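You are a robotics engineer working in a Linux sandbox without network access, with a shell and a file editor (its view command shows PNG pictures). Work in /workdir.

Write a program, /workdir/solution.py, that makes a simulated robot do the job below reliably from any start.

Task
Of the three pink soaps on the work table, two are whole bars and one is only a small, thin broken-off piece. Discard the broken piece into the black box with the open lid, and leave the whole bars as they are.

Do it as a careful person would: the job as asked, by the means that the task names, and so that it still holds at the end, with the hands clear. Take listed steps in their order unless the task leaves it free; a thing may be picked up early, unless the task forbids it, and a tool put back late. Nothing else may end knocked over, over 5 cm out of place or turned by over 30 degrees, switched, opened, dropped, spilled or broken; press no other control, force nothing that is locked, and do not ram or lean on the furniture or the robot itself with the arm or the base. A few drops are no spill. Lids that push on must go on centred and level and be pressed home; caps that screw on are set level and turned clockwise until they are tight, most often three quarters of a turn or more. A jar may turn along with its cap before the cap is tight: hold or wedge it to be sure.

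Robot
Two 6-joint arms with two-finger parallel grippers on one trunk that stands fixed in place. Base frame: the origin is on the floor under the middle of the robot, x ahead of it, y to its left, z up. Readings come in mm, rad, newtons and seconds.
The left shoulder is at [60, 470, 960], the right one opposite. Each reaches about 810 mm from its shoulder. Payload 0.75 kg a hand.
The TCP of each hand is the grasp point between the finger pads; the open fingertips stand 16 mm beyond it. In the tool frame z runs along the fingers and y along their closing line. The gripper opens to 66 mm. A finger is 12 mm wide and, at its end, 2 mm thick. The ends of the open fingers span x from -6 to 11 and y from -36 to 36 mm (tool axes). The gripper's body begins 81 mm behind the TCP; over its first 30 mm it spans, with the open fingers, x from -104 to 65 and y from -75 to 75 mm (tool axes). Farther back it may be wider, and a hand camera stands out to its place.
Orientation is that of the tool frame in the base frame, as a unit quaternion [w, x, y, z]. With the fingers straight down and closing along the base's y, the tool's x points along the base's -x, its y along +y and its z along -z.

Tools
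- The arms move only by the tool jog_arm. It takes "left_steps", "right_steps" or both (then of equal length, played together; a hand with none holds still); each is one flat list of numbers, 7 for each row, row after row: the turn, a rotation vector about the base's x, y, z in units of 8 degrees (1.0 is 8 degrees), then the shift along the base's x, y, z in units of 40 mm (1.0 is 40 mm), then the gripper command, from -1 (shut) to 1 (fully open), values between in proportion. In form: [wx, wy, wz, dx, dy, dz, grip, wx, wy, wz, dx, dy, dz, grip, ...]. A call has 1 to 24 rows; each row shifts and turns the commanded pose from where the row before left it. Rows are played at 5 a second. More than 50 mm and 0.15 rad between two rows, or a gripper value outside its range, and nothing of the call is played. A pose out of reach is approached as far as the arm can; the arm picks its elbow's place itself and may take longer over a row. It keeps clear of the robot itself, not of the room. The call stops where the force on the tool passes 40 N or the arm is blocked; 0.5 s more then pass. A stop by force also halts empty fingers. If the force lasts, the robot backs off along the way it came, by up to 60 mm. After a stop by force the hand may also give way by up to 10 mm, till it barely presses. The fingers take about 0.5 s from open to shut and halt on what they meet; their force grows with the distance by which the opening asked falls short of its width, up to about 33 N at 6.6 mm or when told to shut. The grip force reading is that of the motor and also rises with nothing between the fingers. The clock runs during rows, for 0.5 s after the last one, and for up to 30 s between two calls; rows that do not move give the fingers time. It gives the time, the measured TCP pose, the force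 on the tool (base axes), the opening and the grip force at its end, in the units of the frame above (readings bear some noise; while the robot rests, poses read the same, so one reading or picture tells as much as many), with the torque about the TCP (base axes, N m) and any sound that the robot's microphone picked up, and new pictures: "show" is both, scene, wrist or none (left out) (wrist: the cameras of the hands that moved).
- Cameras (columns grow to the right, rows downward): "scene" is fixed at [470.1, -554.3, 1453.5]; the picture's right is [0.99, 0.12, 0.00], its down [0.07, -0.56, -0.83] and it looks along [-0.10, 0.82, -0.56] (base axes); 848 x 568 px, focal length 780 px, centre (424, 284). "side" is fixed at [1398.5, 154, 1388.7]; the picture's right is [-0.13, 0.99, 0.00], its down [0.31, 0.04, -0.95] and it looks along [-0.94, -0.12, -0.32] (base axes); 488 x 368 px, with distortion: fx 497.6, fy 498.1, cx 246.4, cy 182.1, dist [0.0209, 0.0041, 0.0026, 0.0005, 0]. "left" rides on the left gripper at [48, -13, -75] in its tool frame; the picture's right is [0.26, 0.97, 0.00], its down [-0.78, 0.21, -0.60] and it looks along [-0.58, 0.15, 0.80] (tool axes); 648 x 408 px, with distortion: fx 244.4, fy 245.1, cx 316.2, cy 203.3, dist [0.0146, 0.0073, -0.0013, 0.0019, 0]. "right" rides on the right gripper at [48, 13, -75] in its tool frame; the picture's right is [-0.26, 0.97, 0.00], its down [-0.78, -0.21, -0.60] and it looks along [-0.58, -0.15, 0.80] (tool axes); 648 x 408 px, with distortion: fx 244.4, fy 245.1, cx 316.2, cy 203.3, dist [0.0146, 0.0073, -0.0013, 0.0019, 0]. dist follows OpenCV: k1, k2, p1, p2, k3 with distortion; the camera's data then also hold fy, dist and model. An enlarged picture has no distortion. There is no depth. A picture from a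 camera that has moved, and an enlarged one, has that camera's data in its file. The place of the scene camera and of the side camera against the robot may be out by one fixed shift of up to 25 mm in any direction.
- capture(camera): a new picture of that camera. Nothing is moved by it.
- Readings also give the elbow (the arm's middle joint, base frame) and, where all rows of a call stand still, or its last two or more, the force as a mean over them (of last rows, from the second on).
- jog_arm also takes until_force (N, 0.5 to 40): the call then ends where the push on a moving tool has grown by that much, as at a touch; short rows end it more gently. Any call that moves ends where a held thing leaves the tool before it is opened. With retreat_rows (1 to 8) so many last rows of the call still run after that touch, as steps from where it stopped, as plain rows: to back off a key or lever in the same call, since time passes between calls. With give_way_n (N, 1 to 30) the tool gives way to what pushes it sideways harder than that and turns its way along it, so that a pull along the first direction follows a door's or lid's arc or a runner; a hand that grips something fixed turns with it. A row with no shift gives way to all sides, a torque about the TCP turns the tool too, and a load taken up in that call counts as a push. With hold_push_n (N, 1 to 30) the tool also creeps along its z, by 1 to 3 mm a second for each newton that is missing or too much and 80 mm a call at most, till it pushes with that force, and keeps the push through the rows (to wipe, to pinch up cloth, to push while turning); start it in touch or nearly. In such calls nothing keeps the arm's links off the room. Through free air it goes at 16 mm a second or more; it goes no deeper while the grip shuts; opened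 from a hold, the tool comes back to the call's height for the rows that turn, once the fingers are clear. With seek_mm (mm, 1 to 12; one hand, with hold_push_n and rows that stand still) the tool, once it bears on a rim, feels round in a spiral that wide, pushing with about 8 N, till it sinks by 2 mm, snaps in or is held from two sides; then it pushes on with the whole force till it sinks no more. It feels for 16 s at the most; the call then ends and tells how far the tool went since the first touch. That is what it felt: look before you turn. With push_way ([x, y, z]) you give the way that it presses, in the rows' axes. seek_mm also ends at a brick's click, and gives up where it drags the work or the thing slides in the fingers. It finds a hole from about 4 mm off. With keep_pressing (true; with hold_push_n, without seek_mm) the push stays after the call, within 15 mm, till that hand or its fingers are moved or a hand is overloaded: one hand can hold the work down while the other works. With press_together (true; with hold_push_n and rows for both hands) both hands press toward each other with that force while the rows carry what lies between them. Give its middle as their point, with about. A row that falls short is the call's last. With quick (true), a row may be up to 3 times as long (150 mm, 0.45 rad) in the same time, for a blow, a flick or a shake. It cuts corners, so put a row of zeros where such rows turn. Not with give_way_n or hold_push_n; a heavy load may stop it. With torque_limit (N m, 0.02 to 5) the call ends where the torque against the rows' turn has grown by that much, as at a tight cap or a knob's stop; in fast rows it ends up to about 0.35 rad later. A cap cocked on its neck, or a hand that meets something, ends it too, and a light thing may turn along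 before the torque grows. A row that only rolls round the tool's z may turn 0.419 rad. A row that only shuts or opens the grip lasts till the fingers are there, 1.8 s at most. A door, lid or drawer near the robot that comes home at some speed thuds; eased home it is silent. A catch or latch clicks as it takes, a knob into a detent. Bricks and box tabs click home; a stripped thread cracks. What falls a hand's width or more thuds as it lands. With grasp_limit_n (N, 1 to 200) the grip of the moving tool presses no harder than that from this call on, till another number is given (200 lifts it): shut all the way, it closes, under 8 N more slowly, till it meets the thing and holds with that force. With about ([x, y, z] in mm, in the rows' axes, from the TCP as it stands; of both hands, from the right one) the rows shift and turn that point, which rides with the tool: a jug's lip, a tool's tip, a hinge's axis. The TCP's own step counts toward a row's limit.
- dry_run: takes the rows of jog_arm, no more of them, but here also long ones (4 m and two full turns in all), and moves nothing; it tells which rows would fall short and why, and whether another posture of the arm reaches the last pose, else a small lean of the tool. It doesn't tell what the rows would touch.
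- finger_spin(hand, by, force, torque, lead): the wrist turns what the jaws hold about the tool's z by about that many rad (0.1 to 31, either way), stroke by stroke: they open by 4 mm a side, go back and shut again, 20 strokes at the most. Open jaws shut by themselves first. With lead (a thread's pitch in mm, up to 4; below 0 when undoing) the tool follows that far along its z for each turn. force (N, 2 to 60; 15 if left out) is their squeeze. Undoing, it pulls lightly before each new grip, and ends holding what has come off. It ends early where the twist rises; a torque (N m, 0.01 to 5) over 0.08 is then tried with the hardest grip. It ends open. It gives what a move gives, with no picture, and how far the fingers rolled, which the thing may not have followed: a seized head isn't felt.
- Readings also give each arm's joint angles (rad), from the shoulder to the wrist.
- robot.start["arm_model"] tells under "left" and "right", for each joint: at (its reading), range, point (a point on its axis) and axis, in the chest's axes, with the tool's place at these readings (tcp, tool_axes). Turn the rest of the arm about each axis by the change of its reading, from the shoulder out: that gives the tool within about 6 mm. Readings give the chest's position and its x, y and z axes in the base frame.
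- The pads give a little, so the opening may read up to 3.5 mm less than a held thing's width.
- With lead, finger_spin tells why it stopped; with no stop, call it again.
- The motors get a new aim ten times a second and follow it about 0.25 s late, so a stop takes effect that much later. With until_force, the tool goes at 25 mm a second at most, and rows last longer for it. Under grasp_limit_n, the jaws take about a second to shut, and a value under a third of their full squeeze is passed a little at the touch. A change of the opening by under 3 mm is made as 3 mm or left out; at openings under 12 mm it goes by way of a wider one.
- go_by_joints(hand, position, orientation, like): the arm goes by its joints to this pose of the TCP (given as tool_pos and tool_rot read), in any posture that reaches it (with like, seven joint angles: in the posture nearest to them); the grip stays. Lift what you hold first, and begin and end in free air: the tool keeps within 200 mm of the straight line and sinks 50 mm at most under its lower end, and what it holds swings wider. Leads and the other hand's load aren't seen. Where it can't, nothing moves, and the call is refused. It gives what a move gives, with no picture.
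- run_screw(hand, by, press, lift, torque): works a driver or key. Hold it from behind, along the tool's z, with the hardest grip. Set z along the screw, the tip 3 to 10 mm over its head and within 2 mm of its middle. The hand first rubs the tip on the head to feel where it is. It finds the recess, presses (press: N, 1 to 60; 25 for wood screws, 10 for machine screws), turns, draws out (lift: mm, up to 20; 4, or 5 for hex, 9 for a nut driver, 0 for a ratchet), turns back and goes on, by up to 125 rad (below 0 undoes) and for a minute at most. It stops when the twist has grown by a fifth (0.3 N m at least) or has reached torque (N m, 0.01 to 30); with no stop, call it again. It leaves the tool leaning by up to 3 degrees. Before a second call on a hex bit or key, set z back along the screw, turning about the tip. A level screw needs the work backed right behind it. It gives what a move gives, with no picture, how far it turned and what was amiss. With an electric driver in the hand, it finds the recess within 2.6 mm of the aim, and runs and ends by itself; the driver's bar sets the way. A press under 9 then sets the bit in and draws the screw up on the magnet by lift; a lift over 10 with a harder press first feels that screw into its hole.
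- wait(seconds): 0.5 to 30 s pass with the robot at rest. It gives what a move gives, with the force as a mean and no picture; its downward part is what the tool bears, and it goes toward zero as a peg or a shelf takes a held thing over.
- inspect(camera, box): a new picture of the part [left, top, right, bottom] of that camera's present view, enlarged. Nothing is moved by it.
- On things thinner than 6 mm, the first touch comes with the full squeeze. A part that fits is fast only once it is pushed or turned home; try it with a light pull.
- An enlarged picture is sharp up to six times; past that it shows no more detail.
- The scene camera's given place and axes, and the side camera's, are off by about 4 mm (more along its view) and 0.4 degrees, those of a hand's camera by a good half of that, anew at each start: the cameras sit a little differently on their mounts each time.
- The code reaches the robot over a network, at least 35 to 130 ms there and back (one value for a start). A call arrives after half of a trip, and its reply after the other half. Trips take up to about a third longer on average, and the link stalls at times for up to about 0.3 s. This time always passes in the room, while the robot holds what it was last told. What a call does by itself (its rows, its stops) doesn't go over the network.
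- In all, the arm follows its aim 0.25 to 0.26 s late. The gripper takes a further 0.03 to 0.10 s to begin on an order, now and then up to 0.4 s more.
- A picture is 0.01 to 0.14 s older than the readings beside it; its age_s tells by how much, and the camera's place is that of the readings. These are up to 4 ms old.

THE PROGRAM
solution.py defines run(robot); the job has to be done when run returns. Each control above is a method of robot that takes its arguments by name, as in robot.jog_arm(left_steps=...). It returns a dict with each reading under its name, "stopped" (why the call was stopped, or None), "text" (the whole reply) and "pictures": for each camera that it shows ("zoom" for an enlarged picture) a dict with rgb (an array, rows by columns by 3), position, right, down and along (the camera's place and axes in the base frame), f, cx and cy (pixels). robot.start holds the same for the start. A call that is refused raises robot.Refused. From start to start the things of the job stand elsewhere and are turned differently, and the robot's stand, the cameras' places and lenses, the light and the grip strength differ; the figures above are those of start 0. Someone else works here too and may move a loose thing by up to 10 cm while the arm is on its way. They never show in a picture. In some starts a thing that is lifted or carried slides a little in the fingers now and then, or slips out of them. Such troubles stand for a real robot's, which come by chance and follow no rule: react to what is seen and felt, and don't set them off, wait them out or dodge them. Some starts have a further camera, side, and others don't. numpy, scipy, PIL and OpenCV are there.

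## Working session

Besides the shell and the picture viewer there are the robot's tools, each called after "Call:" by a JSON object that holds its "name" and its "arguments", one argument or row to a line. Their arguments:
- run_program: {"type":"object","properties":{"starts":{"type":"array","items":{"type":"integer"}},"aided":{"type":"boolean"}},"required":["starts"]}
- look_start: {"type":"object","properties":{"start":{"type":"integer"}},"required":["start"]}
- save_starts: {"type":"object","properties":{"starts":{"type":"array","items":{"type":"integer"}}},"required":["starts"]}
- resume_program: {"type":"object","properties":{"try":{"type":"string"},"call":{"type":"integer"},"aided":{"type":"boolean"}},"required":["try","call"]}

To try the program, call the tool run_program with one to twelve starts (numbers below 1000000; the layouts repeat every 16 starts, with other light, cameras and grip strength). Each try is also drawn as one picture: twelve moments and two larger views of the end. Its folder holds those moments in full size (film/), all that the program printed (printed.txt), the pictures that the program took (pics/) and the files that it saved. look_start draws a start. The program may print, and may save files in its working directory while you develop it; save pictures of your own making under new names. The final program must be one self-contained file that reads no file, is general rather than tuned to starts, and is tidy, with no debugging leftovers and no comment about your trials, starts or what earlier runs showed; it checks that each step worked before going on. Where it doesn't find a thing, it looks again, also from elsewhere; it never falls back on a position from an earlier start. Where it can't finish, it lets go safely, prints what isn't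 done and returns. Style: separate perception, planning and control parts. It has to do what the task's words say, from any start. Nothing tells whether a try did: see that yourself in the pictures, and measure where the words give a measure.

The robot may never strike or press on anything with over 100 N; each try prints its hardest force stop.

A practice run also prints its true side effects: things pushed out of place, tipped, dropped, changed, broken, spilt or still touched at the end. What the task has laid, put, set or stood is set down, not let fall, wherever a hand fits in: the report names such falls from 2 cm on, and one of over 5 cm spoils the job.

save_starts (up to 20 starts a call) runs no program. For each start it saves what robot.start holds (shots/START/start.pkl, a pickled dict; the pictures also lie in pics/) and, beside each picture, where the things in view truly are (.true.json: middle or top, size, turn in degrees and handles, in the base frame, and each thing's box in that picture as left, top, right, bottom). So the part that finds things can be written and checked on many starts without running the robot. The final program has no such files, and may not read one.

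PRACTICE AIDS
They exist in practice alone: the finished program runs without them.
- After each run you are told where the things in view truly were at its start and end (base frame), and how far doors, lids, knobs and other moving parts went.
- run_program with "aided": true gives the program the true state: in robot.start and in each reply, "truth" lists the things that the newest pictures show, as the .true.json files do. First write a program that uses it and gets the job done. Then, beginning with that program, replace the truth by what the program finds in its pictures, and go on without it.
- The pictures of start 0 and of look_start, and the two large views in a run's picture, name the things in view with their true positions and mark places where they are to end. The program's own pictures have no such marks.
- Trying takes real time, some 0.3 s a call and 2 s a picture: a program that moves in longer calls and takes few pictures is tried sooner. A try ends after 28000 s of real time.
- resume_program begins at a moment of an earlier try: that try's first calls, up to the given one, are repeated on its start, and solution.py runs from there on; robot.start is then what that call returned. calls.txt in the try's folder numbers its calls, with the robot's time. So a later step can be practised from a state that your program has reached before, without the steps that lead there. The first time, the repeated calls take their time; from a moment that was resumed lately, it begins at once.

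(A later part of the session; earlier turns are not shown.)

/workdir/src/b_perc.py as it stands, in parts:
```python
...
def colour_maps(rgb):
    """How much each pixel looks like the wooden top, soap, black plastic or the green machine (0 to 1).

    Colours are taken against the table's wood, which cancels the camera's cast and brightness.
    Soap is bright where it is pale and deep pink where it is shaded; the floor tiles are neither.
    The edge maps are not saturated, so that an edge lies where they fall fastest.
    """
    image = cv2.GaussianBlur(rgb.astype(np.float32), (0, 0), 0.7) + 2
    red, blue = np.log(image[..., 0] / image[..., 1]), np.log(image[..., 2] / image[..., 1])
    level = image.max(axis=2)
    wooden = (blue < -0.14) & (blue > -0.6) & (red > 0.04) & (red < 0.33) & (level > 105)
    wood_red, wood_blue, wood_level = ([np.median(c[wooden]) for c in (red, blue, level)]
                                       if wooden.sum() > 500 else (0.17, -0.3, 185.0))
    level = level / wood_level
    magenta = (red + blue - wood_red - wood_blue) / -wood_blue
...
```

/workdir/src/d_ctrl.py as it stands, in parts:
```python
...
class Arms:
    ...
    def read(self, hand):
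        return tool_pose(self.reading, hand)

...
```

```bash
cd /workdir && cat solution.py | sed -n 560,1120p
```

```text
            J = np.c_[-slope, -np.cross(points - view.mount.p - view.offset.shift, slope),
                      slope, np.cross(points - thing.p, slope)[:, 2]]
            columns = np.r_[6 * i + np.arange(6), first_thing + 4 * j + np.arange(4)]
            normal[np.ix_(columns, columns)] += J.T @ (J * weights[:, None])
            rhs[columns] += J.T @ (weights * miss)
        step = np.linalg.solve(normal, rhs)
        moved = moved + step
        for view, change in zip(views, step[:first_thing].reshape(-1, 6)):
            view.place(view.offset.plus(change))
        for thing, change in zip(things, step[first_thing:].reshape(-1, 4)):
            thing.p, thing.yaw = thing.p + change[:3], thing.yaw + change[3]
    return np.linalg.inv(normal), moved


def fit_thing(views, thing, others=(), spread=(15, 15, 0.5, 0.4)):
    """Fit one thing with the cameras held still."""
    fit_outlines(views, [thing], np.diag(np.r_[np.full(6 * len(views), 1e-5), spread] ** 2), others,
                 (8, 6, 6, 4, 4, 3, 2))
    return thing


def align(view, things, prior):
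    """Find the camera's offset, drawn from its prior, that brings the known things onto the picture."""
    outlines = [(thing, *view.outline(thing, 24, things)) for thing in things]
    start, best = view.offset, np.zeros(6)
    root = np.linalg.cholesky(prior)
    for scale, width in ((1.2, 6.0), (0.4, 4.0), (0.15, 3.0)):
        draws = best + np.r_[np.zeros((1, 6)), scale * RNG.standard_normal((1500, 6))]
        changes = draws @ root.T
        R = turn(start.rotvec + changes[:, 3:])
        places = view.mount.p + start.shift + changes[:, :3] + R @ (view.read.p - view.mount.p)
        scores = -0.01 * (draws ** 2).sum(axis=1)
        for thing, points, normals, clear in outlines:
            if clear.any():
                pixels = view.project(points[clear], Pose(places, R @ view.read.R))[0]
                gap = view.pixels_for(width, thing.core)
                evidence = view.evidence(thing, points[clear], normals[clear], gap, pixels)
                scores += np.maximum(evidence, 0.3 * evidence).sum(axis=1) / len(points)
        best = draws[np.argmax(scores)]
    view.place(start.plus(root @ best))
    fit_outlines([view], things, block_diag(prior, 1e-8 * np.eye(4 * len(things))), things,
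                 (10, 8, 6, 4, 3), np.r_[root @ best, np.zeros(4 * len(things))])


def search(view, shape, count=3):
    """The places and turns on the table at which a shape fits this picture best."""
    step = 5 if shape.colour == "pink" else 8
    grid = table_top(step)
    pixels = view.project(grid + shape.core)[0]
    grid = grid[view.at(view.maps[shape.colour], pixels) * view.at(view.open, pixels) > 0.5]
    around = np.linspace(0, 2 * np.pi, 16, endpoint=False)
    ring = (60 if shape is PIECE else 90) * np.c_[np.cos(around), np.sin(around), 0 * around]
    grid = grid[view.at(view.maps["wood"], view.project((grid + shape.core * (1, 1, 0))[:, None] + ring)[0])
                .mean(axis=1) > 0.1]
    cells = np.unique(grid[:, :2] // 60, axis=0, return_inverse=True)[1].ravel()
    found = []
    for cell in np.unique(cells):
        places = grid[cells == cell]
        for yaw in shape.yaws:
            model = Thing(shape, places.mean(axis=0), yaw)
            points, normals, _ = view.outline(model, 24)
            if len(points):
                pixels = view.project(points + (places - model.p)[:, None])[0]
                scores = view.evidence(model, points, normals, view.pixels_for(0.7 * step, model.core), pixels).mean(1)
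                found.append((scores.max(), Thing(shape, places[scores.argmax()], yaw)))
    best = []
    for score, thing in sorted(found, key=lambda pair: -pair[0]):
        known = any(thing.near(other, 25, 0.6 if shape is BOX else np.inf) for other in best)
        if score > 0.1 and len(best) < count and not known:
            best.append(thing)
    return best


def fit_load(view, load):
    """The piece's pose between the fingers: a new one if the hand camera shows that it has moved."""
    view, tool, piece = copy(view), load.inverse(), Thing(HELD_PIECE, np.zeros(3), 0.0)
    view.mount, view.read = tool, tool.then(view.mount.relative(view.read))
    view.place(NO_OFFSET)
    before, axes = view.sight(piece), block_diag(tool.R, tool.R)
    align(view, [piece], axes @ np.diag([5.0, 1.0, 2.0, 0.03, 0.1, 0.04]) ** 2 @ axes.T)
    return view.offset.true_pose(tool).inverse() if view.sight(piece) > max(before + 0.03, 0.2) else load


def box_floor(box, step):
    """Points over the floor of the box, at the height of a piece that lies on it."""
    x, y = (np.arange(-half + 4, half - 3, step) for half in BOX_MOUTH)
    return box.pose.apply(np.array(np.meshgrid(x, y, 14.0)).reshape(3, -1).T)


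def table_top(step):
    return np.array(np.meshgrid(np.arange(*SEARCH_X, step), np.arange(*SEARCH_Y, step), TABLE_Z)).reshape(3, -1).T


class World:
    """Where the things stand and how far each camera and hand is from its reading, as one Kalman filter.

    A hand's error is made of errors in its six joints plus a free shift and turn.
    """

    def __init__(self, start):
        self.arms = {hand: Kinematics(start, hand) for hand in HANDS}
        self.things = {}
        self.views = {}
        self._machine_seen = 0.15      # it never moves, so only a better sight of it than the best so far counts
        self._first = {hand: self.arms[hand].jacobian(tool_pose(start, hand))[:3] for hand in HANDS}
        self._last = {hand: tool_pose(start, hand) for hand in HANDS}
        fixed = [14.0] * 3 + [0.006] * 3
        hand = [8.0] * 3 + [0.015] * 3 + list(np.radians([1.5, 1.2, 1.5, 4.0, 2.5, 2.5]))
        spreads = {"scene": fixed, "side": fixed, "left": hand, "right": hand,
                   **{name: [1.0] * 4 for name in SHAPES}}
        ends = np.cumsum([len(spread) for spread in spreads.values()])
        self._slots = {name: np.arange(end - len(spread), end) for (name, spread), end in zip(spreads.items(), ends)}
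        self._afresh = {camera: 1.5 * np.array(spread[:6]) for camera, spread in spreads.items()}
        self._state = np.zeros(ends[-1])
        self._covariance = np.diag(np.concatenate(list(spreads.values())) ** 2)

    def _mapping(self, name, read=None):
        """The matrix that gives a camera's offset, or a thing's place, from the filter's state."""
        part = np.eye(len(self._slots[name]))
        if name in HANDS:
            J = self.arms[name].jacobian(read)
            part = np.c_[np.eye(6), np.r_[J[:3] - self._first[name], J[3:]]]
        rows = np.zeros((len(part), len(self._state)))
        rows[:, self._slots[name]] = part
        return rows

    def offset(self, camera, read):
        return NO_OFFSET.plus(self._mapping(camera, read) @ self._state)

    def true_pose(self, hand, read):
        return self.offset(hand, read).true_pose(read)

    def read_pose(self, hand, true):
        """What the hand reads when it truly is at this pose."""
        read = self.offset(hand, true).read_pose(true)
        return self.offset(hand, read).read_pose(true)

    def joint_errors(self, hand):
        """A hand's error as a shift of the whole arm and an angle for each joint."""
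        state = self._state[self._slots[hand]]
        return state[:3] - self._first[hand] @ state[6:], state[6:]

    def view(self, camera, picture, reading):
        """A picture as a view, placed where its camera is expected, less what the arms hide."""
        view = View(camera, picture, reading)
        view.place(self.offset(camera, view.mount))
        for hand, arm in self.arms.items():
            tool = self.true_pose(hand, tool_pose(reading, hand))
            for side in (-1, 1):
                view.hide(tool.apply(finger_points(reading[hand + "_gripper_width"], side)))
            if hand != camera:
                for block in HAND_BLOCKS + (HAND_CAMERA[hand],):
                    view.hide(tool.apply(block.corners()))
                joints = (arm.shoulder, np.array(reading[hand + "_elbow"]), arm.wrist(tool))
                for ends in (joints[:2], joints[1:]):
                    view.hide(np.vstack([end + LINK_RADIUS * np.r_[np.eye(3), -np.eye(3)] for end in ends]))
        return view

    def _loosen(self, name, spread):
        slots = self._slots[name][:len(spread)]
        self._covariance[slots, slots] += np.square(spread)

    def _enter(self, name, thing):
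        """Put a thing at a new place.  It stays the same thing, for the plans, if that is all but the old one."""
        current = self.things.get(name)
        if current and current.near(thing, 15, 0.3):
            current.p, current.yaw = thing.p, thing.yaw
        else:
            self.things[name] = thing
        self._covariance[self._slots[name]] = self._covariance[:, self._slots[name]] = 0
        self._loosen(name, [40, 40, 2.0 if name == "piece" else 0.5, 0.5])

    def _register(self, view):
        """Place a view's camera by the known things: afresh, if several of them then fit much better."""
        marks = [replace(thing) for thing in self.things.values() if thing.shape is not MACHINE]
        if not marks:
            return
        align(view, marks, self._against(self._mapping(view.camera, view.mount)))
        if any(view.contradicts(mark, marks) for mark in marks):
            fresh = copy(view)
            align(fresh, marks, np.diag(self._afresh[view.camera] ** 2))
            gains = np.array([fresh.sight(mark, marks) - view.sight(mark, marks) for mark in marks])
            if (gains > 0.3).sum() >= 2 and gains.min() > -0.3:
                view.place(fresh.offset)
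                self._loosen(view.camera, self._afresh[view.camera])

    def _revise(self, name, views, thorough):
        """Look for a thing that is unknown or not where it was.

        What several cameras have shown is given up on the word of one only for a place near by.
        """
        current, shape = self.things.get(name), SHAPES[name]
        others = [thing for key, thing in self.things.items() if key != name]
        solids = [other for other in others if other.shape in (BAR, BOX)]
        missing = not current or (shape is not MACHINE and any(view.contradicts(current, others) for view in views))
        if not (missing or thorough):
            return

        def possible(thing):
            if shape is MACHINE:
                return not any(other.confirmed and other.stands_in(thing) for other in solids)
            return not any(thing.stands_in(other) for other in solids)

        def credible(thing):
            if shape is MACHINE or len(witnesses(views, thing, others)) >= 2:
                return True
            if "machine" in self.things and thing.stands_in(self.things["machine"]):
                return False
            return not (current and current.confirmed) or (missing and thing.near(current, LONGEST_MOVE))

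        def support(thing):
            return sum(view.sight(thing, others) for view in views) if possible(thing) else -1.0

        rivals = [fit_thing(views, rival, others) for view in views for rival in search(view, shape) if possible(rival)]
        best = max(filter(credible, rivals), key=support, default=None)
        standing = support(current) if current else 0.0
        needed = max(self._machine_seen, standing) if shape is MACHINE else max(CLEARLY, standing + 0.15)
        if best and support(best) > needed:
            self._enter(name, best)
            if shape is MACHINE:
                self._machine_seen = support(best)
        elif standing < -0.25:
            del self.things[name]

    def observe(self, views, names=tuple(SHAPES), thorough=False):
        """Take in pictures of one moment.  names: the things that stand on the table."""
        self.things = {name: thing for name, thing in self.things.items() if name in names}
        for name, thing in self.things.items():
            self._loosen(name, [1.5, 1.5, 0.2, 0.03] if name == "piece" else [0.5, 0.5, 0.05, 0.005])
        for view in views:
            self.views[view.camera] = view
            if view.camera in HANDS:
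                last, self._last[view.camera] = self._last[view.camera], view.mount
                way = np.linalg.norm(view.mount.p - last.p) + 150 * np.linalg.norm(rotvec_of(view.mount.R @ last.R.T))
                self._loosen(view.camera, np.repeat([1.0, 0.003], 3) * np.sqrt(0.1 + way / 60))
        mappings = [self._mapping(view.camera, view.mount) for view in views]
        expected = [NO_OFFSET.plus(rows @ self._state) for rows in mappings]
        for view, offset in zip(views, expected):
            view.place(offset)
            self._register(view)
        for name in names:
            self._revise(name, views, thorough)
        marks = [name for name in self.things if name != "machine"]
        rows = np.vstack(mappings + [self._mapping(name) for name in marks])
        prior = rows @ self._covariance @ rows.T
        moved = np.concatenate([np.r_[view.offset.shift - offset.shift, view.offset.rotvec - offset.rotvec]
                                for view, offset in zip(views, expected)] + [np.zeros(4 * len(marks))])
        posterior, moved = fit_outlines(views, [self.things[name] for name in marks], prior,
                                        list(self.things.values()), moved=moved)
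        gain = np.linalg.solve(prior, rows @ self._covariance).T
        change = gain @ moved
        self._state += change
        self._covariance -= gain @ (prior - posterior) @ gain.T
        self._covariance = (self._covariance + self._covariance.T) / 2
        for thing in self.things.values():
            thing.witnesses |= witnesses(views, thing, self.things.values())
        if "machine" in self.things and marks:
            shift = np.mean([change[self._slots[name][:2]] for name in marks], axis=0)
            self.things["machine"].p = self.things["machine"].p + np.r_[shift, 0]

    def _against(self, rows):
        """The covariance of a camera's offset against the things as a whole."""
        marks = [self._mapping(name)[:3] for name in self.things if name != "machine"]
        rows = rows - np.r_[np.mean(marks, axis=0), np.zeros((3, len(self._state)))]
        return rows @ self._covariance @ rows.T + np.diag(np.repeat([0.5, 0.001], 3) ** 2)

    def visible(self, camera, points, frames=None):
        """Which points a camera has in free sight: in its newest picture, or from each of these frames."""
        view = self.views[camera]
        frames = view.frame[None] if frames is None else frames
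        tall = [thing for name, thing in self.things.items() if name != "piece"]
        return view.shows(points, frames) & unblocked(frames.p, points, tall)

    def pink_in_box(self, camera):
        """The area of the box's floor, in square mm, on which the newest picture shows soap.

        It is nearly dark in there, so the soap tells by its hue alone.
        """
        view, points = self.views[camera], box_floor(self.things["box"], 2.0)
< truncated lines 280-282 >
...   return 0.0
        image = cv2.GaussianBlur(view.rgb.astype(np.float32), (0, 0), view.pixels_for(2.0, points[0]))
        red, green, blue = (view.at(channel, view.project(points)[0]) for channel in cv2.split(image))
        return 4.0 * np.count_nonzero((red > 1.3 * green + 1.5) & (red + blue > 2.2 * green + 1.0))

    def sight(self, camera, name):
        """How clearly that camera's newest picture shows a thing where it is taken to be (up to 1)."""
        if name not in self.things:
            return 0.0
        return self.views[camera].sight(self.things[name], list(self.things.values()))

# ======================================================================================
# Planning
# ======================================================================================

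IMPOSSIBLE = 100.0      # the cost from which a plan is not used
TIP_HEIGHT = 1.5        # of the fingertips over the table in a grasp
STANDOFF = 70.0         # from how far a plan's pose is approached in a straight line
RELEASE_GAP = 12.0      # by how much the fingers open to let go
HANDOVER_COST = 4.0
STAND = Block.spanning((-250, 190), (-620, 620), (700, 920))
UNSEEN = Block.spanning((470, 900), (-600, 600), (TABLE_Z, TABLE_Z + 290))


def leaning(azimuth, tilt, slope):
    """Orientations with the fingers tilted from straight down toward the azimuth and their closing line sloped."""
    return Rotation.from_euler("ZYX", np.stack([azimuth, np.pi - tilt, slope], axis=-1)).as_matrix()


def skin(block, spacing=20.0):
    """Points all over a block's surface."""
    axes = [np.linspace(-1, 1, int(np.ceil(2 * half / spacing)) + 1) for half in block.half]
    grid = np.array(list(itertools.product(*axes)))
    return block.centre + (grid[np.abs(grid).max(axis=1) == 1] * block.half) @ block.R.T


@dataclass(frozen=True)
class Gripper:
    """A hand with its fingers so far open, and the pose in the tool frame of the piece that it holds."""
    hand: str
    opening: float
    load: Pose = None

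    @property
    def load_centre(self):
        return self.load.p + self.load.R @ PIECE.core

    def opened(self):
        return replace(self, opening=self.opening + RELEASE_GAP)

    def closed_on(self, piece):
        """The gripper once it has shut on a piece at this pose in the tool frame: the pads centre and align it."""
        axis = np.abs(piece.R[1, :2]).argmax()
        R = turn(np.cross(piece.R[:, axis] * np.sign(piece.R[1, axis]), (0, 1, 0))) @ piece.R
        centre = (piece.p + piece.R @ PIECE.core) * (1, 0, 1)
        return Gripper(self.hand, PIECE_SIZE[axis], Pose(centre - R @ PIECE.core, R))

    def spheres(self):
        """Centres in the tool frame and radii of spheres that stand for the hand and its load."""
        levels = np.linspace(FINGERTIP, FINGER_SECTIONS[-1, 0], 14)
        sections = np.array([np.interp(-levels, -FINGER_SECTIONS[:, 0], column) for column in FINGER_SECTIONS.T]).T
        corners = np.vstack([finger_points(self.opening, side, sections) for side in (-1, 1)]).reshape(-1, 4, 3)
        fingers = np.vstack([corners.reshape(-1, 3), corners[:, 1::2].mean(axis=1)])
        body = np.vstack([skin(block) for block in HAND_BLOCKS + (HAND_CAMERA[self.hand],)])
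        load = self.load.apply(PIECE.hulls[0][::2]) if self.load else np.zeros((0, 3))
        return (np.vstack([fingers, body, load]),
                np.r_[2 * ramp(fingers[:, 2], 0, -40), np.full(len(body), 9.0), np.zeros(len(load))])


@dataclass(frozen=True)
class Plan:
    """A pose of the tool, in the frame of the thing that it is aimed at (if any), and the way out from it."""
    cost: float
    gripper: Gripper
    target: Thing
    tool: Pose
    rise: float = 0.0

    def pose(self, back=0.0):
        pose = self.target.pose.then(self.tool) if self.target else self.tool
        return pose.shifted(back * way_out(pose, self.rise))

    def carrying(self, gripper):
        """The same plan for a load that has moved in the fingers: the piece's middle stays where it was."""
        shift = self.tool.R @ (self.gripper.load_centre - gripper.load_centre)
        return replace(self, gripper=gripper, tool=self.tool.shifted(shift))


def way_out(poses, rise):
    """The direction in which a hand withdraws: back along its fingers, and upward by that share."""
    return unit(rise * UP - poses.R[..., 2])


def cheapest(plans):
    return min(plans, key=lambda plan: plan.cost)


def minimise(cost, low, high, count, refined):
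    """The best parameters between two bounds and their cost, by random search that narrows down."""
    low, high = np.array(low, float), np.array(high, float)
    tries = np.vstack([(low + high) / 2, RNG.uniform(low, high, (count, len(low)))])
    costs = cost(tries)
    for scale, kept in ((0.1, 16), (0.07, 12), (0.05, 8), (0.03, 5), (0.02, 3), (0.01, 2)):
        keep = np.argsort(costs)[:kept]
        near = tries[RNG.choice(keep, refined)] + scale * (high - low) * RNG.standard_normal((refined, len(low)))
        near = np.clip(near, low, high)
        tries, costs = np.vstack([tries[keep], near]), np.r_[costs[keep], cost(near)]
    return tries[[costs.argmin()]], float(costs.min())


def shortfall(value, enough, least):
    """A cost that is 0 while there is enough, 1 at the least that will do, and impossible beyond."""
    share = np.maximum((value - enough) / (least - enough), 0)
    return np.where(share > 1, IMPOSSIBLE * share, share ** 2)


class Planner:
    """Chooses poses of the hands, as they truly are to stand, within reach and clear of everything."""

    def __init__(self, world):
        self.world = world
        self.failed = []      # hands and poses that did not work, and are shunned

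    def strain(self, hand, poses):
        """The cost of being near the end of the arm's reach or of a joint's travel."""
        arm, (shift, angles) = self.world.arms[hand], self.world.joint_errors(hand)
        poses = poses.shifted(-shift)
        return (2 * shortfall(arm.stretch(poses), 0.88, 0.975)
                + shortfall(arm.slack(arm.joints(poses) - angles), 0.35, 0.06))

    def clearance(self, gripper, poses, working=False):
        """The least distance of the hand and the forearm from the things, for a stack of poses.

        A working hand may come up to the piece, and with its fingers and its load down to the table.
        """
        arm, (centres, radii) = self.world.arms[gripper.hand], gripper.spheres()
        wrists, elbows = arm.wrist(poses), arm.elbow(arm.joints(poses))
        forearm = wrists[:, None] + np.linspace(0, 1, 8)[:, None] * (elbows - wrists)[:, None]
        points = np.concatenate([poses.apply(centres), forearm], axis=1)
        radii = np.r_[radii, np.full(8, LINK_RADIUS)]
        gaps = np.minimum((points[..., 2] - TABLE_Z - radii + 40 * (radii < 5) * working).min(axis=1), 40)
        things = self.world.things
        obstacles = [(block, 8 * (name == "machine")) for name, thing in things.items()
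                     if name != "piece" or not (working or gripper.load) for block in thing.blocks()]
        obstacles += [(STAND, 0)] + [(UNSEEN, 0)] * ("box" not in things)
        low, high = points.min(axis=1) - 50, points.max(axis=1) + 50
        for block, margin in obstacles:
            corners = block.corners()
            near = ((high > corners.min(axis=0)) & (low < corners.max(axis=0))).all(axis=1)
            gaps[near] = np.minimum(gaps[near], (block.distance(points[near]) - radii).min(axis=1) - margin)
        return gaps

    def overhang(self, gripper, poses):
        """The cost of holding the piece nearer to the robot than any thing stands, where the table may end."""
        edge = min((thing.p[0] for thing in self.world.things.values()), default=SEARCH_X[0])
        return (np.maximum(edge - poses.p[..., 0], 0) / 25) ** 2 * bool(gripper.load)

    def approach_cost(self, gripper, poses, costs=0.0, rise=0.0, least=1.0):
        """Add the cost of reach and clearance, at these poses and on the straight way in to them."""
        out = STANDOFF * way_out(poses, rise)
        costs = costs + self.strain(gripper.hand, poses) + 0.3 * self.strain(gripper.hand, poses.shifted(out))
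        for hand, pose in self.failed:
            if hand == gripper.hand:
                costs += 1.5 * np.exp(-((pose.step_to(poses) / np.repeat([80, 0.4], 3)) ** 2).sum(axis=1))
        for share, weight in ((0, 3), (1, 1), (0.5, 0.5), (0.2, 0.5)):
            live = costs < IMPOSSIBLE
            costs[~live] += 50 * IMPOSSIBLE
            if live.any():
                gaps = self.clearance(gripper, poses.shifted(share * out)[live], working=True)
                costs[live] += weight * shortfall(gaps, least + 11 + 8 * share, least + 4 * share)
        return costs

    @staticmethod
    def _grasp_poses(piece, quarter, x):
        """Tool poses round a piece for rows of: tilt, skew, slope of the closing line, shift along the piece."""
        tilt, skew, slope, along = x.T
        R = leaning(piece.yaw + quarter * np.pi / 2 + skew, tilt, slope)
        poses = Pose(piece.core + along[:, None] * np.cross(R[..., 1], UP) - 1.5 * R[..., 0], R)
        tips = np.vstack([finger_points(PIECE_SIZE[1 - quarter % 2], side, FINGER_SECTIONS[:2]) for side in (-1, 1)])
        lowest = poses.apply(tips)[..., 2].min(axis=1)
        return poses.backed(((piece.p[2] + TIP_HEIGHT - lowest) / -R[:, 2, 2])[:, None])

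    def grasp(self, hand, piece):
        """The best grasp of a piece that lies there: across its width if that can be done, else along it."""
        plans = []
        for quarter in range(4):
            for room, price in ((20, 0.0), (12, 0.8)):
                gripper = Gripper(hand, PIECE_SIZE[1 - quarter % 2] + room)

                def cost(x):
                    awkward = ((x / (0.7, 0.17, 0.1, 6)) ** 2).sum(axis=1)
                    return self.approach_cost(gripper, self._grasp_poses(piece, quarter, x), awkward)

                x, value = minimise(cost, (-0.6, -0.2, -0.14, -6), (0.9, 0.2, 0.14, 6), 100, 16)
                tool = piece.pose.relative(self._grasp_poses(piece, quarter, x)[0])
                plans.append(Plan(value + price + 0.7 * (quarter % 2), gripper, piece, tool))
                if value < 0.8:
                    break
        return cheapest(plans)

    def fall_room(self, pieces):
        """How much room the piece has on every side if it falls into the box from these poses."""
        outline = self.world.things["box"].pose.local(pieces.apply(PIECE.hulls[0][::2]))
        room = (BOX_MOUTH - np.abs(outline[..., :2])).min(axis=-1)
        return np.minimum(room, np.interp(outline[..., 2], *LID_FACE) - outline[..., 1]).min(axis=-1)

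    def release(self, gripper):
        """The best pose from which to let the piece into the box: low, well over the mouth, the box in sight."""
        box, rise = self.world.things["box"], 0.6
        outward = box.p - self.world.arms[gripper.hand].shoulder
        view = self.world.views[gripper.hand]
        marks = box.pose.apply(np.vstack([BOX_BODY.corners(), BOX_LID.corners()[::2]]))

        def poses(x):
            R = leaning(np.arctan2(outward[1], outward[0]) + x[:, 0], x[:, 1], x[:, 2])
            return Pose(box.pose.apply(x[:, 3:] + BOX_SIZE * UP) - R @ gripper.load_centre, R)

        def cost(x):
            tools = poses(x)
            costs = (2 * shortfall(self.fall_room(tools.then(gripper.load)), 14, 4) + (x[:, 2] / 0.3) ** 2
                     + (x[:, 5] + 10) / 30 + 0.3 * ramp(np.abs(x[:, 1]), 0.8, 1.6))
            live = costs + self.strain(gripper.hand, tools) < IMPOSSIBLE
            cameras = tools.shifted(STANDOFF / 2 * way_out(tools, rise))[live].then(view.mount.relative(view.read))
            costs[live] += 1.5 * ramp(view.shows(marks, cameras).mean(axis=1), 0.5, 0.0)
            return self.approach_cost(gripper.opened(), tools, costs, rise, 4.0)

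        x, value = minimise(cost, (-3.6, -1.6, -0.4, -18, -18, -10), (3.6, 1.6, 0.4, 18, 2, 120), 30000, 300)
        return Plan(value, gripper, box, box.pose.relative(poses(x)[0]), rise)

    def set_down(self, gripper, taker):
        """The best free place, among the things on the table, at which to lay the piece for a hand to take."""
        places = np.array([thing.p[:2] for thing in self.world.things.values()], np.float32)
        area = cv2.convexHull(places)[:, 0]
        tool, waiting = gripper.load.inverse(), Gripper(taker, PIECE_SIZE[1] + 20)

        def poses(x):
            return Pose(np.c_[x[:, :2], np.full(len(x), TABLE_Z)], turn(x[:, 2:3] * UP))

        def cost(x):
            pieces = poses(x)
            R = leaning(x[:, 2] + np.pi * (x[:, 4] > 0), x[:, 3], 0 * x[:, 3])
            takes = Pose(pieces.p + (FINGERTIP + 2) * UP, R)
            costs = (x[:, 3] / 0.7) ** 2 + IMPOSSIBLE * ~inside_polygon(area, x[:, :2])
            return self.approach_cost(waiting, takes, self.approach_cost(gripper.opened(), pieces.then(tool), costs))

        x, value = minimise(cost, (*area.min(axis=0), -3.3, -0.3, -1), (*area.max(axis=0), 3.3, 0.8, 1), 3000, 80)
        return Plan(value, gripper, None, poses(x)[0].then(tool))

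    def choose(self):
        """The grasp to begin with, at the cost of the whole job, and its release (None: the other hand's)."""
        grasps = [self.grasp(hand, self.world.things["piece"]) for hand in HANDS]
        releases = [self.release(grasp.gripper.closed_on(grasp.tool.inverse())) for grasp in grasps]
        options = [(replace(grasp, cost=grasp.cost + release.cost), release)
                   for grasp, release in zip(grasps, releases)]
        first = cheapest(grasps)
        options.append((replace(first, cost=first.cost + HANDOVER_COST + cheapest(releases).cost), None))
        return min(options, key=lambda option: option[0].cost)

    def still_good(self, plan):
        """Whether a plan can be carried out with the things where they are now seen."""
        pose = plan.pose()[None]
        gripper = plan.gripper.opened() if plan.gripper.load else plan.gripper
        shift = self.world.joint_errors(gripper.hand)[0]
        return (self.world.arms[gripper.hand].stretch(pose.shifted(-shift))[0] < 0.985
                and self.clearance(gripper, pose, working=True)[0] > 0
                and (not plan.rise or self.fall_room(pose.then(gripper.load))[0] > 2))

    def viewpoint(self, gripper, spots, here):
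        """The cost and the pose from which a hand's camera sees most spots; high up while a tall thing is unknown."""
        hand, view = gripper.hand, self.world.views[gripper.hand]
        lowest = 110 if {"box", "machine"} <= set(self.world.things) else 310
        camera, middle = view.mount.relative(view.read), spots.mean(axis=0)
        reach = spots.std(axis=0) + (200, 200, 0)

        def poses(x):
            return Pose(x[:, :3], leaning(x[:, 3], x[:, 4], 0 * x[:, 4]))

        def cost(x):
            tools = poses(x)
            way = here.step_to(tools)
```

```bash
cd /workdir && cat solution.py | sed -n 1120,1545p
```

```text
            way = here.step_to(tools)
            costs = 0.3 * self.strain(hand, tools) + np.linalg.norm(way / np.repeat([600, 4], 3), axis=1)
            costs += self.overhang(gripper, tools) + 2 * IMPOSSIBLE * (self.strain(hand, tools) > IMPOSSIBLE)
            live = costs < IMPOSSIBLE
            costs[live] += 6 * (1 - self.world.visible(hand, spots, tools[live].then(camera)).mean(axis=1))
            live &= costs <= np.sort(costs)[min(200, len(costs) - 1)]
            costs[~live] += IMPOSSIBLE
            costs[live] += shortfall(self.clearance(gripper, tools[live]), 35, 20)
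            return costs

        x, value = minimise(cost, (*(middle - reach)[:2], TABLE_Z + lowest, -3.6, -1.1),
                            (*(middle + reach)[:2], TABLE_Z + 350, 3.6, 1.1), 8000, 150)
        return value, poses(x)[0]

    def escape(self, gripper, here):
        """The best pose to draw back to in a straight line from a tight place."""
        ends = [here.shifted(STANDOFF * way_out(here, rise)) for rise in (0.6, 0.0, 1.5, 6.0)]

        def cost(end):
            gaps = self.clearance(gripper, here.line_to(end)[20::35], working=True)
            return min(self.strain(gripper.hand, end[None])[0], 10) - np.sqrt(np.maximum(gaps, 0)).sum() \
                - 0.1 * min(end.p[2] - here.p[2], 50)

        return min(ends, key=cost)

    def route(self, gripper, start, goal):
        """A smooth way between two poses as they are read, and whether it keeps clear."""
        arm, (shift, angles) = self.world.arms[gripper.hand], self.world.joint_errors(gripper.hand)
        first, last = arm.joints(start), arm.joints(goal)

        def ways(bulges, count, errors=0):
            t = np.linspace(0, 1, count)[:, None]
            line = arm.pose(first + t * (last - first) + errors)
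            bows = 4 * t * (1 - t) * ((1 - t) * bulges[:, None, :3] + t * bulges[:, None, 3:])
            return Pose((line.p + bows).reshape(-1, 3), np.tile(line.R, (len(bulges), 1, 1)))

        def measure(bulges, count):
            true = ways(bulges, count, angles).shifted(shift)
            values = self.clearance(gripper, true), arm.stretch(ways(bulges, count)), self.overhang(gripper, true)
            return [value.reshape(-1, count) for value in values]

        def cost(bulges):
            gaps, stretch, overhang = measure(bulges, 16)
            return (((np.maximum(35 - gaps, 0) / 10) ** 3 + overhang).mean(axis=1)
                    + (bulges ** 2).sum(axis=1) / 100 ** 2 + 20 * (ramp(stretch, 0.96, 1.0) ** 2).sum(axis=1))

        bulge = np.zeros((1, 6))
        if cost(bulge)[0] > 0.15:
            bulge = minimise(cost, (-130, -130, -40) * 2, (130, 130, 180) * 2, 80, 24)[0]
        gaps, stretch, _ = (values[0] for values in measure(bulge, 50))
        clear = gaps.min() > min(gaps[0] - 2, gaps[-1] - 2, 10) and stretch.max() < max(0.985, stretch[0] + 0.003)
        return ways(bulge, 200), clear

# ======================================================================================
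# Control
# ======================================================================================

ROW_UNITS = np.array([40.0] * 3 + [np.radians(8)] * 3)
FAST, CARRY, SLOW = 0.9, 0.7, 0.25      # the longest row, in the units of a row
LIFT_LEAD = 22.0                        # by how much the aim has to lead a rising hand, against friction


class Setback(Exception):
    """A step did not work.  The first argument names the kind of trouble."""


class Change(Setback):
    """A step did not work because a thing has moved."""


class Arms:
    """Moves the arms, and keeps the newest readings and what each hand was last told."""

    def __init__(self, robot, world):
        self.robot, self.world, self.reading = robot, world, robot.start
        self.aim = {hand: self.read(hand) for hand in HANDS}
        self.grip = {hand: 2 * min(self.opening(hand) / FULL_OPENING, 1.0) - 1 for hand in HANDS}

    def read(self, hand):
        return tool_pose(self.reading, hand)

    def pose(self, hand):
        return self.world.true_pose(hand, self.read(hand))

    def opening(self, hand):
        return self.reading[hand + "_gripper_width"]

    def _jog(self, steps, show="none"):
        """Play rows of shifts and turns, given for each hand that takes part."""
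        rows = {hand + "_steps": np.c_[np.roll(step / ROW_UNITS, 3, axis=1), np.full(len(step), self.grip[hand])]
                .ravel().tolist() for hand, step in steps.items()}
        try:
            self.reading = self.robot.jog_arm(show=show, **rows)
        except self.robot.Refused as refusal:
            raise Setback("a move was refused", str(refusal)) from refusal
        for hand, step in steps.items():
            for row in step:
                self.aim[hand] = self.aim[hand].stepped(row)
            if self.reading["stopped"] or np.linalg.norm(self.aim[hand].p - self.read(hand).p) > 60:
                self.aim[hand] = self.read(hand)
        if self.reading["stopped"]:
            raise Setback("the arm was stopped", str(self.reading["stopped"]))

    def _lead(self, hand, path, pace):
        """Lead the hand's aim along a dense path that begins at it, starting and ending gently."""
        steps = path[:-1].step_to(path[1:]) / ROW_UNITS
        lengths = np.maximum(np.linalg.norm(steps[:, :3], axis=1), np.linalg.norm(steps[:, 3:], axis=1))
        done = np.r_[0, np.cumsum(lengths + 1e-9)]
        rows = max(2, np.ceil(1.3 * done[-1] / pace))
        calls = int(np.ceil(rows / 23))
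        speeds = np.minimum(np.sin(np.linspace(0, np.pi, int(np.ceil(rows / calls)) + 2)[1:-1]), 0.6)
        for call in range(calls):
            marks = (call + np.r_[0, np.cumsum(speeds)] / speeds.sum()) / calls * done[-1]
            stops = path[np.abs(done - marks[:, None]).argmin(axis=1)]
            self._jog({hand: np.vstack([stops[:-1].step_to(stops[1:]), np.zeros(6)])})

    def follow(self, hand, path, pace):
        """Move along a dense path of poses as they are read, which begins where the hand is."""
        lag = self.read(hand).step_to(self.aim[hand])
        leads = [np.clip(lag[2], 0, LIFT_LEAD)]
        for rise in np.diff(path.p[:, 2]):
            leads.append(np.clip(leads[-1] + 3 * rise, 0, LIFT_LEAD))
        lag[2] -= leads[0]
        self._lead(hand, path.stepped(np.linspace(1, 0, len(leads))[:, None] * lag).shifted(np.outer(leads, UP)), pace)

    def downward_lead(self, hand):
        return self.read(hand).p[2] - self.aim[hand].p[2]

    def settle(self, hand, goal, tolerance, lead):
        """Bring the hand straight to a true pose, making up for friction.  Returns whether it had to move.

        lead: how far under the goal its aim may go.
        """
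        goal = self.world.read_pose(hand, goal)
        for attempt in range(7):
            miss = self.read(hand).step_to(goal)
            miss[2] = max(miss[2], goal.p[2] - lead - self.aim[hand].p[2])
            if np.linalg.norm(miss[:3]) < tolerance and np.linalg.norm(miss[3:]) < 0.015 * tolerance:
                return attempt > 0
            self._lead(hand, self.aim[hand].line_to(self.aim[hand].stepped(miss)), SLOW)
        return True

    def set_opening(self, hand, opening):
        self.grip[hand] = float(np.clip(2 * opening / FULL_OPENING - 1, -1, 1))
        self._jog({hand: np.zeros((3, 6))})

    def pictures(self, cameras):
        """New pictures of these cameras, of which one at least is a hand's, with the robot at rest."""
        hands = [camera for camera in cameras if camera in HANDS]
        self._jog({hand: np.zeros((1, 6)) for hand in hands}, "wrist")
        return {camera: (self.reading if camera in hands else self.robot.capture(camera=camera))["pictures"][camera]
                for camera in cameras}

# ======================================================================================
# The job
# ======================================================================================

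ROUNDS = 20
PATIENCE = 4      # how often the same setback is put up with
EMPTY = 6.0       # an opening under which shut fingers hold nothing
LOOKOUTS = {"left": Pose(np.array([270.0, 310, 1140]), leaning(-0.6, 0.25, 0.0)),
            "right": Pose(np.array([270.0, -310, 1140]), leaning(0.9, 0.25, 0.0))}


class Job:
    """Find the piece, pick it up, let it into the box and see it there; after a setback, go on from what is seen."""

    def __init__(self, robot):
        self.world = World(robot.start)
        self.planner = Planner(self.world)
        self.arms = Arms(robot, self.world)
        self.fixed = [camera for camera in robot.start["pictures"] if camera not in HANDS]
        self.hand = None          # the hand that worked last
        self.held = None          # the gripper that holds the piece
        self.source = None        # the plan that lays the piece back where it was last taken from
        self.aimed = None         # the hand and the pose that are being approached
        self.looked = []          # the hands whose cameras took part in the last look
        self.parked = set()

    # ---- looking ----

    def on_table(self):
        return [name for name in SHAPES if not (self.held and name == "piece")]

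    def take_in(self, pictures, thorough=False):
        views = {camera: self.world.view(camera, picture, self.arms.reading) for camera, picture in pictures.items()}
        if self.held:
            self.follow_load(views)
        self.world.observe(list(views.values()), self.on_table(), thorough)
        self.looked = [camera for camera in views if camera in HANDS]

    def follow_load(self, views):
        """See where the piece sits in the fingers, unless the box hides part of it, and leave it out of the views."""
        tool, view = self.arms.pose(self.held.hand), views[self.held.hand]
        around = tool.then(self.held.load).apply(PIECE.core + 1.5 * (PIECE.hulls[0] - PIECE.core))
        if unblocked(view.frame.p[None], around, self.world.things.values()).all():
            self.held = replace(self.held, load=fit_load(view, self.held.load))
        for view in views.values():
            view.hide(tool.then(self.held.load).apply(PIECE.hulls[0]))

    def look(self, *cameras, thorough=False):
        pictures = self.arms.pictures(cameras)
        if self.lost_hold():
            raise Change("the piece slipped out of the fingers")
        self.take_in(pictures, thorough)

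    def lost_hold(self):
        lost = self.held is not None and self.arms.opening(self.held.hand) < EMPTY
        if lost:
            self.held = None
        return lost

    def search(self, spots, found, tries):
        """Look at these spots from one place after another until found() holds."""
        for _ in range(tries):
            for hand in self.looked:
                spots = spots[~self.world.visible(hand, spots)[0]]
            if found() or not len(spots):
                break
            options = {hand: self.planner.viewpoint(self.gripper(hand), spots, self.arms.pose(hand))
                       for hand in ([self.held.hand] if self.held else HANDS)}
            hand = min(options, key=lambda name: options[name][0])
            if options[hand][0] >= IMPOSSIBLE:
                break
            self.take_turn(hand)
            self.travel(hand, options[hand][1])
            self.look("scene", hand, thorough=True)
        return found()

    def survey(self, wanted):
        """Look over the table with every camera, and from further places while a wanted thing is missing."""
        world = self.world
        for hand in HANDS:
            if not self.gripper(hand).load:
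                self.park(hand)
        self.look(*self.fixed, *HANDS, thorough=True)
        self.search(table_top(45), lambda: set(wanted) <= set(world.things), 4)
        if "box" in wanted and "box" in world.things:
            rim = box_floor(world.things["box"], 20) + BOX_SIZE * UP
            self.search(rim, lambda: "box" in world.things and world.things["box"].confirmed, 2)
        for name in ("box", "piece"):
            if name in wanted and name not in world.things:
                raise Setback(f"the {name} is nowhere to be seen")

    def seen_in_box(self):
        return "box" in self.world.things and any(self.world.pink_in_box(hand) > 200 for hand in self.looked)

    def seen_on_table(self):
        return max(self.world.sight(camera, "piece") for camera in ("scene", *self.looked)) > CLEARLY

    def discarded(self):
        """Find the piece.  True if it lies in the box, False if on the table."""
        inside = False
        if self.hand:
            self.back_out(self.hand)
            self.arms.set_opening(self.hand, FULL_OPENING)
        if self.source:
            self.look("scene", self.hand, thorough=True)
            if "box" in self.world.things and not self.seen_on_table():
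                inside = self.search(box_floor(self.world.things["box"], 10), self.seen_in_box, 3)
        self.survey([] if inside else self.on_table())
        return inside and not self.seen_on_table()

    # ---- moving ----

    def gripper(self, hand):
        return self.held if self.held and self.held.hand == hand else Gripper(hand, self.arms.opening(hand))

    def back_out(self, hand):
        """Draw a hand straight back if it is close to anything."""
        here = self.arms.pose(hand)
        if self.planner.clearance(self.gripper(hand), here[None])[0] < 18:
            goal = self.world.read_pose(hand, self.planner.escape(self.gripper(hand), here))
            self.arms.follow(hand, self.arms.read(hand).line_to(goal), 2 * SLOW)

    def travel(self, hand, goal):
        self.parked.discard(hand)
        path, clear = self.planner.route(self.gripper(hand), self.arms.read(hand), self.world.read_pose(hand, goal))
        if not clear:
            raise Setback(f"the {hand} hand has no clear way")
        self.arms.follow(hand, path, CARRY if self.held else FAST)

    def park(self, hand):
        if hand not in self.parked:
            self.back_out(hand)
            self.travel(hand, LOOKOUTS[hand])
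            self.parked.add(hand)

    def take_turn(self, hand):
        """Give one hand the room over the table."""
        self.park(other_hand(hand))
        self.back_out(hand)
        self.hand = hand

    def updated(self, plan):
        """The plan as it stands after the newest look, if its target is still there and there is still room."""
        if plan.target and plan.target not in self.world.things.values():
            raise Change(f"the {plan.target.shape.name} is no longer where it was")
        plan = plan.carrying(self.held) if self.held else plan
        if not self.planner.still_good(plan):
            raise Setback("there is less room than was planned for")
        return plan

    def check_sight(self, plan, back):
        """The piece has to show in the hand's camera until the fingers come near, the box all the way in."""
        shape, hand = plan.target and plan.target.shape, plan.gripper.hand
        if shape is PIECE and back == STANDOFF and self.world.sight(hand, "piece") < FAINTLY:
            raise Setback("the hand's camera does not show the piece")
        if shape is BOX and self.world.sight(hand, "box") + self.world.sight("scene", "box") < FAINTLY:
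            raise Setback("the cameras do not show the box")

    def approach(self, plan, tolerance):
        """Bring the hand to a plan's pose in stages, and correct it after each by what its camera shows.

        Where the table may stop the hand, it is led down little harder than it had to be in free air.
        """
        hand, plan = plan.gripper.hand, self.updated(plan)
        self.aimed = (hand, plan.pose())
        self.travel(hand, plan.pose(STANDOFF))
        moved, free_leads = True, []
        for back in (STANDOFF, 32, 12, 0, 0, 0):
            if moved:
                self.look("scene", hand)
                plan = self.updated(plan)
                self.check_sight(plan, back)
            lead = 30.0 if back or plan.rise else max(free_leads) + 2.0
            moved = self.arms.settle(hand, plan.pose(back), tolerance + back / 14, lead)
            if back:
                free_leads.append(self.arms.downward_lead(hand))
            elif not moved:
                break
        if np.linalg.norm(plan.pose().p - self.arms.pose(hand).p) > 2.5 * tolerance:
            raise Setback(f"the {hand} hand did not get to its place")

    # ---- the steps ----

    def pick(self, grasp):
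        hand = grasp.gripper.hand
        self.take_turn(hand)
        self.arms.set_opening(hand, grasp.gripper.opening)
        self.approach(grasp, 2.0)
        tool = self.arms.pose(hand)
        holding = grasp.gripper.closed_on(tool.relative(self.world.things["piece"].pose))
        self.arms.set_opening(hand, 0.0)
        if not 10 < self.arms.opening(hand) < PIECE_SIZE[0] + 3:
            self.arms.set_opening(hand, grasp.gripper.opening)
            raise Setback("the fingers did not close on the piece")
        self.held = replace(holding, opening=self.arms.opening(hand) + 1.5)
        self.source = Plan(0.0, self.held, None, tool)
        self.back_out(hand)
        self.look("scene", hand)

    def let_go(self, plan):
        self.approach(plan, 2.5)
        hand, opening, self.held = self.held.hand, self.held.opened().opening, None
        self.arms.set_opening(hand, opening)

    def put_back(self):
        """Lay the piece down where it was taken from, or else on a free place."""
        plan = self.source.carrying(self.held)
        self.let_go(plan if self.planner.still_good(plan) else self.planner.set_down(self.held, self.hand))

    def work(self):
        """One round of the job.  Returns whether it is done."""
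        if self.held:
            self.back_out(self.hand)
            self.survey(["box"])
            release = self.planner.release(self.held)
        elif self.discarded():
            return True
        else:
            grasp, release = self.planner.choose()
            if grasp.cost >= IMPOSSIBLE:
                raise Setback("no hand can get at both the piece and the box")
            self.pick(grasp)
        if not release or release.cost >= IMPOSSIBLE:
            release = self.planner.set_down(self.held, other_hand(self.hand))
        if release.cost >= IMPOSSIBLE:
            self.put_back()
            raise Setback("the hand can reach neither the box nor a place for the other hand")
        self.let_go(release)
        return False

    def withdraw(self):
        """Lay the piece back if it is still held, and bring both hands clear.  Returns True."""
        if self.held:
            self.back_out(self.hand)
            self.put_back()
        for hand in HANDS:
            self.park(hand)
        return True

    def persist(self, step):
        """Repeat a step until it returns True or the same setback keeps coming.  Returns whether it did."""
        setbacks = Counter()
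        for _ in range(ROUNDS):
            self.aimed = None
            try:
                if step():
                    return True
            except Setback as setback:
                print(f"Setback: {': '.join(setback.args)}.")
                if not self.lost_hold() and self.aimed and not isinstance(setback, Change):
                    self.planner.failed.append(self.aimed)
                setbacks[setback.args[0]] += 1
                if setbacks[setback.args[0]] == PATIENCE:
                    break
        return False

    def run(self):
        for camera in (*self.fixed, *HANDS):
            self.take_in({camera: self.arms.reading["pictures"][camera]})
        if self.persist(self.work):
            print("Done: the broken piece lies in the box, and the hands are clear.")
            return
        clear = self.persist(self.withdraw)
        print("Not done: the broken piece was not seen in the box." + ("" if clear else " The hands are not clear."))


def run(robot):
    Job(robot).run()
```

```bash
cd /workdir && for f in src/c_plan.py src/d_ctrl.py src/e_job.py; do sed -i '1i\\' $f; done
python - <<'E'
p='/workdir/src/b_perc.py'
s=open(p).read()
old="""    Soap is bright where it is pale and deep pink where it is shaded; the floor tiles are neither.
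"""
new="""    Soap is bright where it is pale and deep pink where it is shaded; the floor tiles are neither.
    The machine is its green enamel, with the dark base board and the highlights next to that.
"""
assert old in s
open(p,'w').write(s.replace(old,new))
E
sh dev/build.sh && grep -n -B4 "^# Planning\|^# Control\|^# The job\|^# Perception" solution.py; awk 'length>120' solution.py | wc -l; grep -n "truth\|open(\|pickle\|imwrite" solution.py; cp solution.py dev/solution_final_candidate_1.py
```

```text
1544 /workdir/solution.py
261-        return np.vstack([np.cross(axes, pose.p - pivots).T, axes.T])
262-
263-
264-# ======================================================================================
265:# Perception
--
851-        return self.views[camera].sight(self.things[name], list(self.things.values()))
852-
853-
854-# ======================================================================================
855:# Planning
--
1173-        return ways(bulge, 200), clear
1174-
1175-
1176-# ======================================================================================
1177:# Control
--
1274-                for camera in cameras}
1275-
1276-
1277-# ======================================================================================
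1278:# The job
0
```

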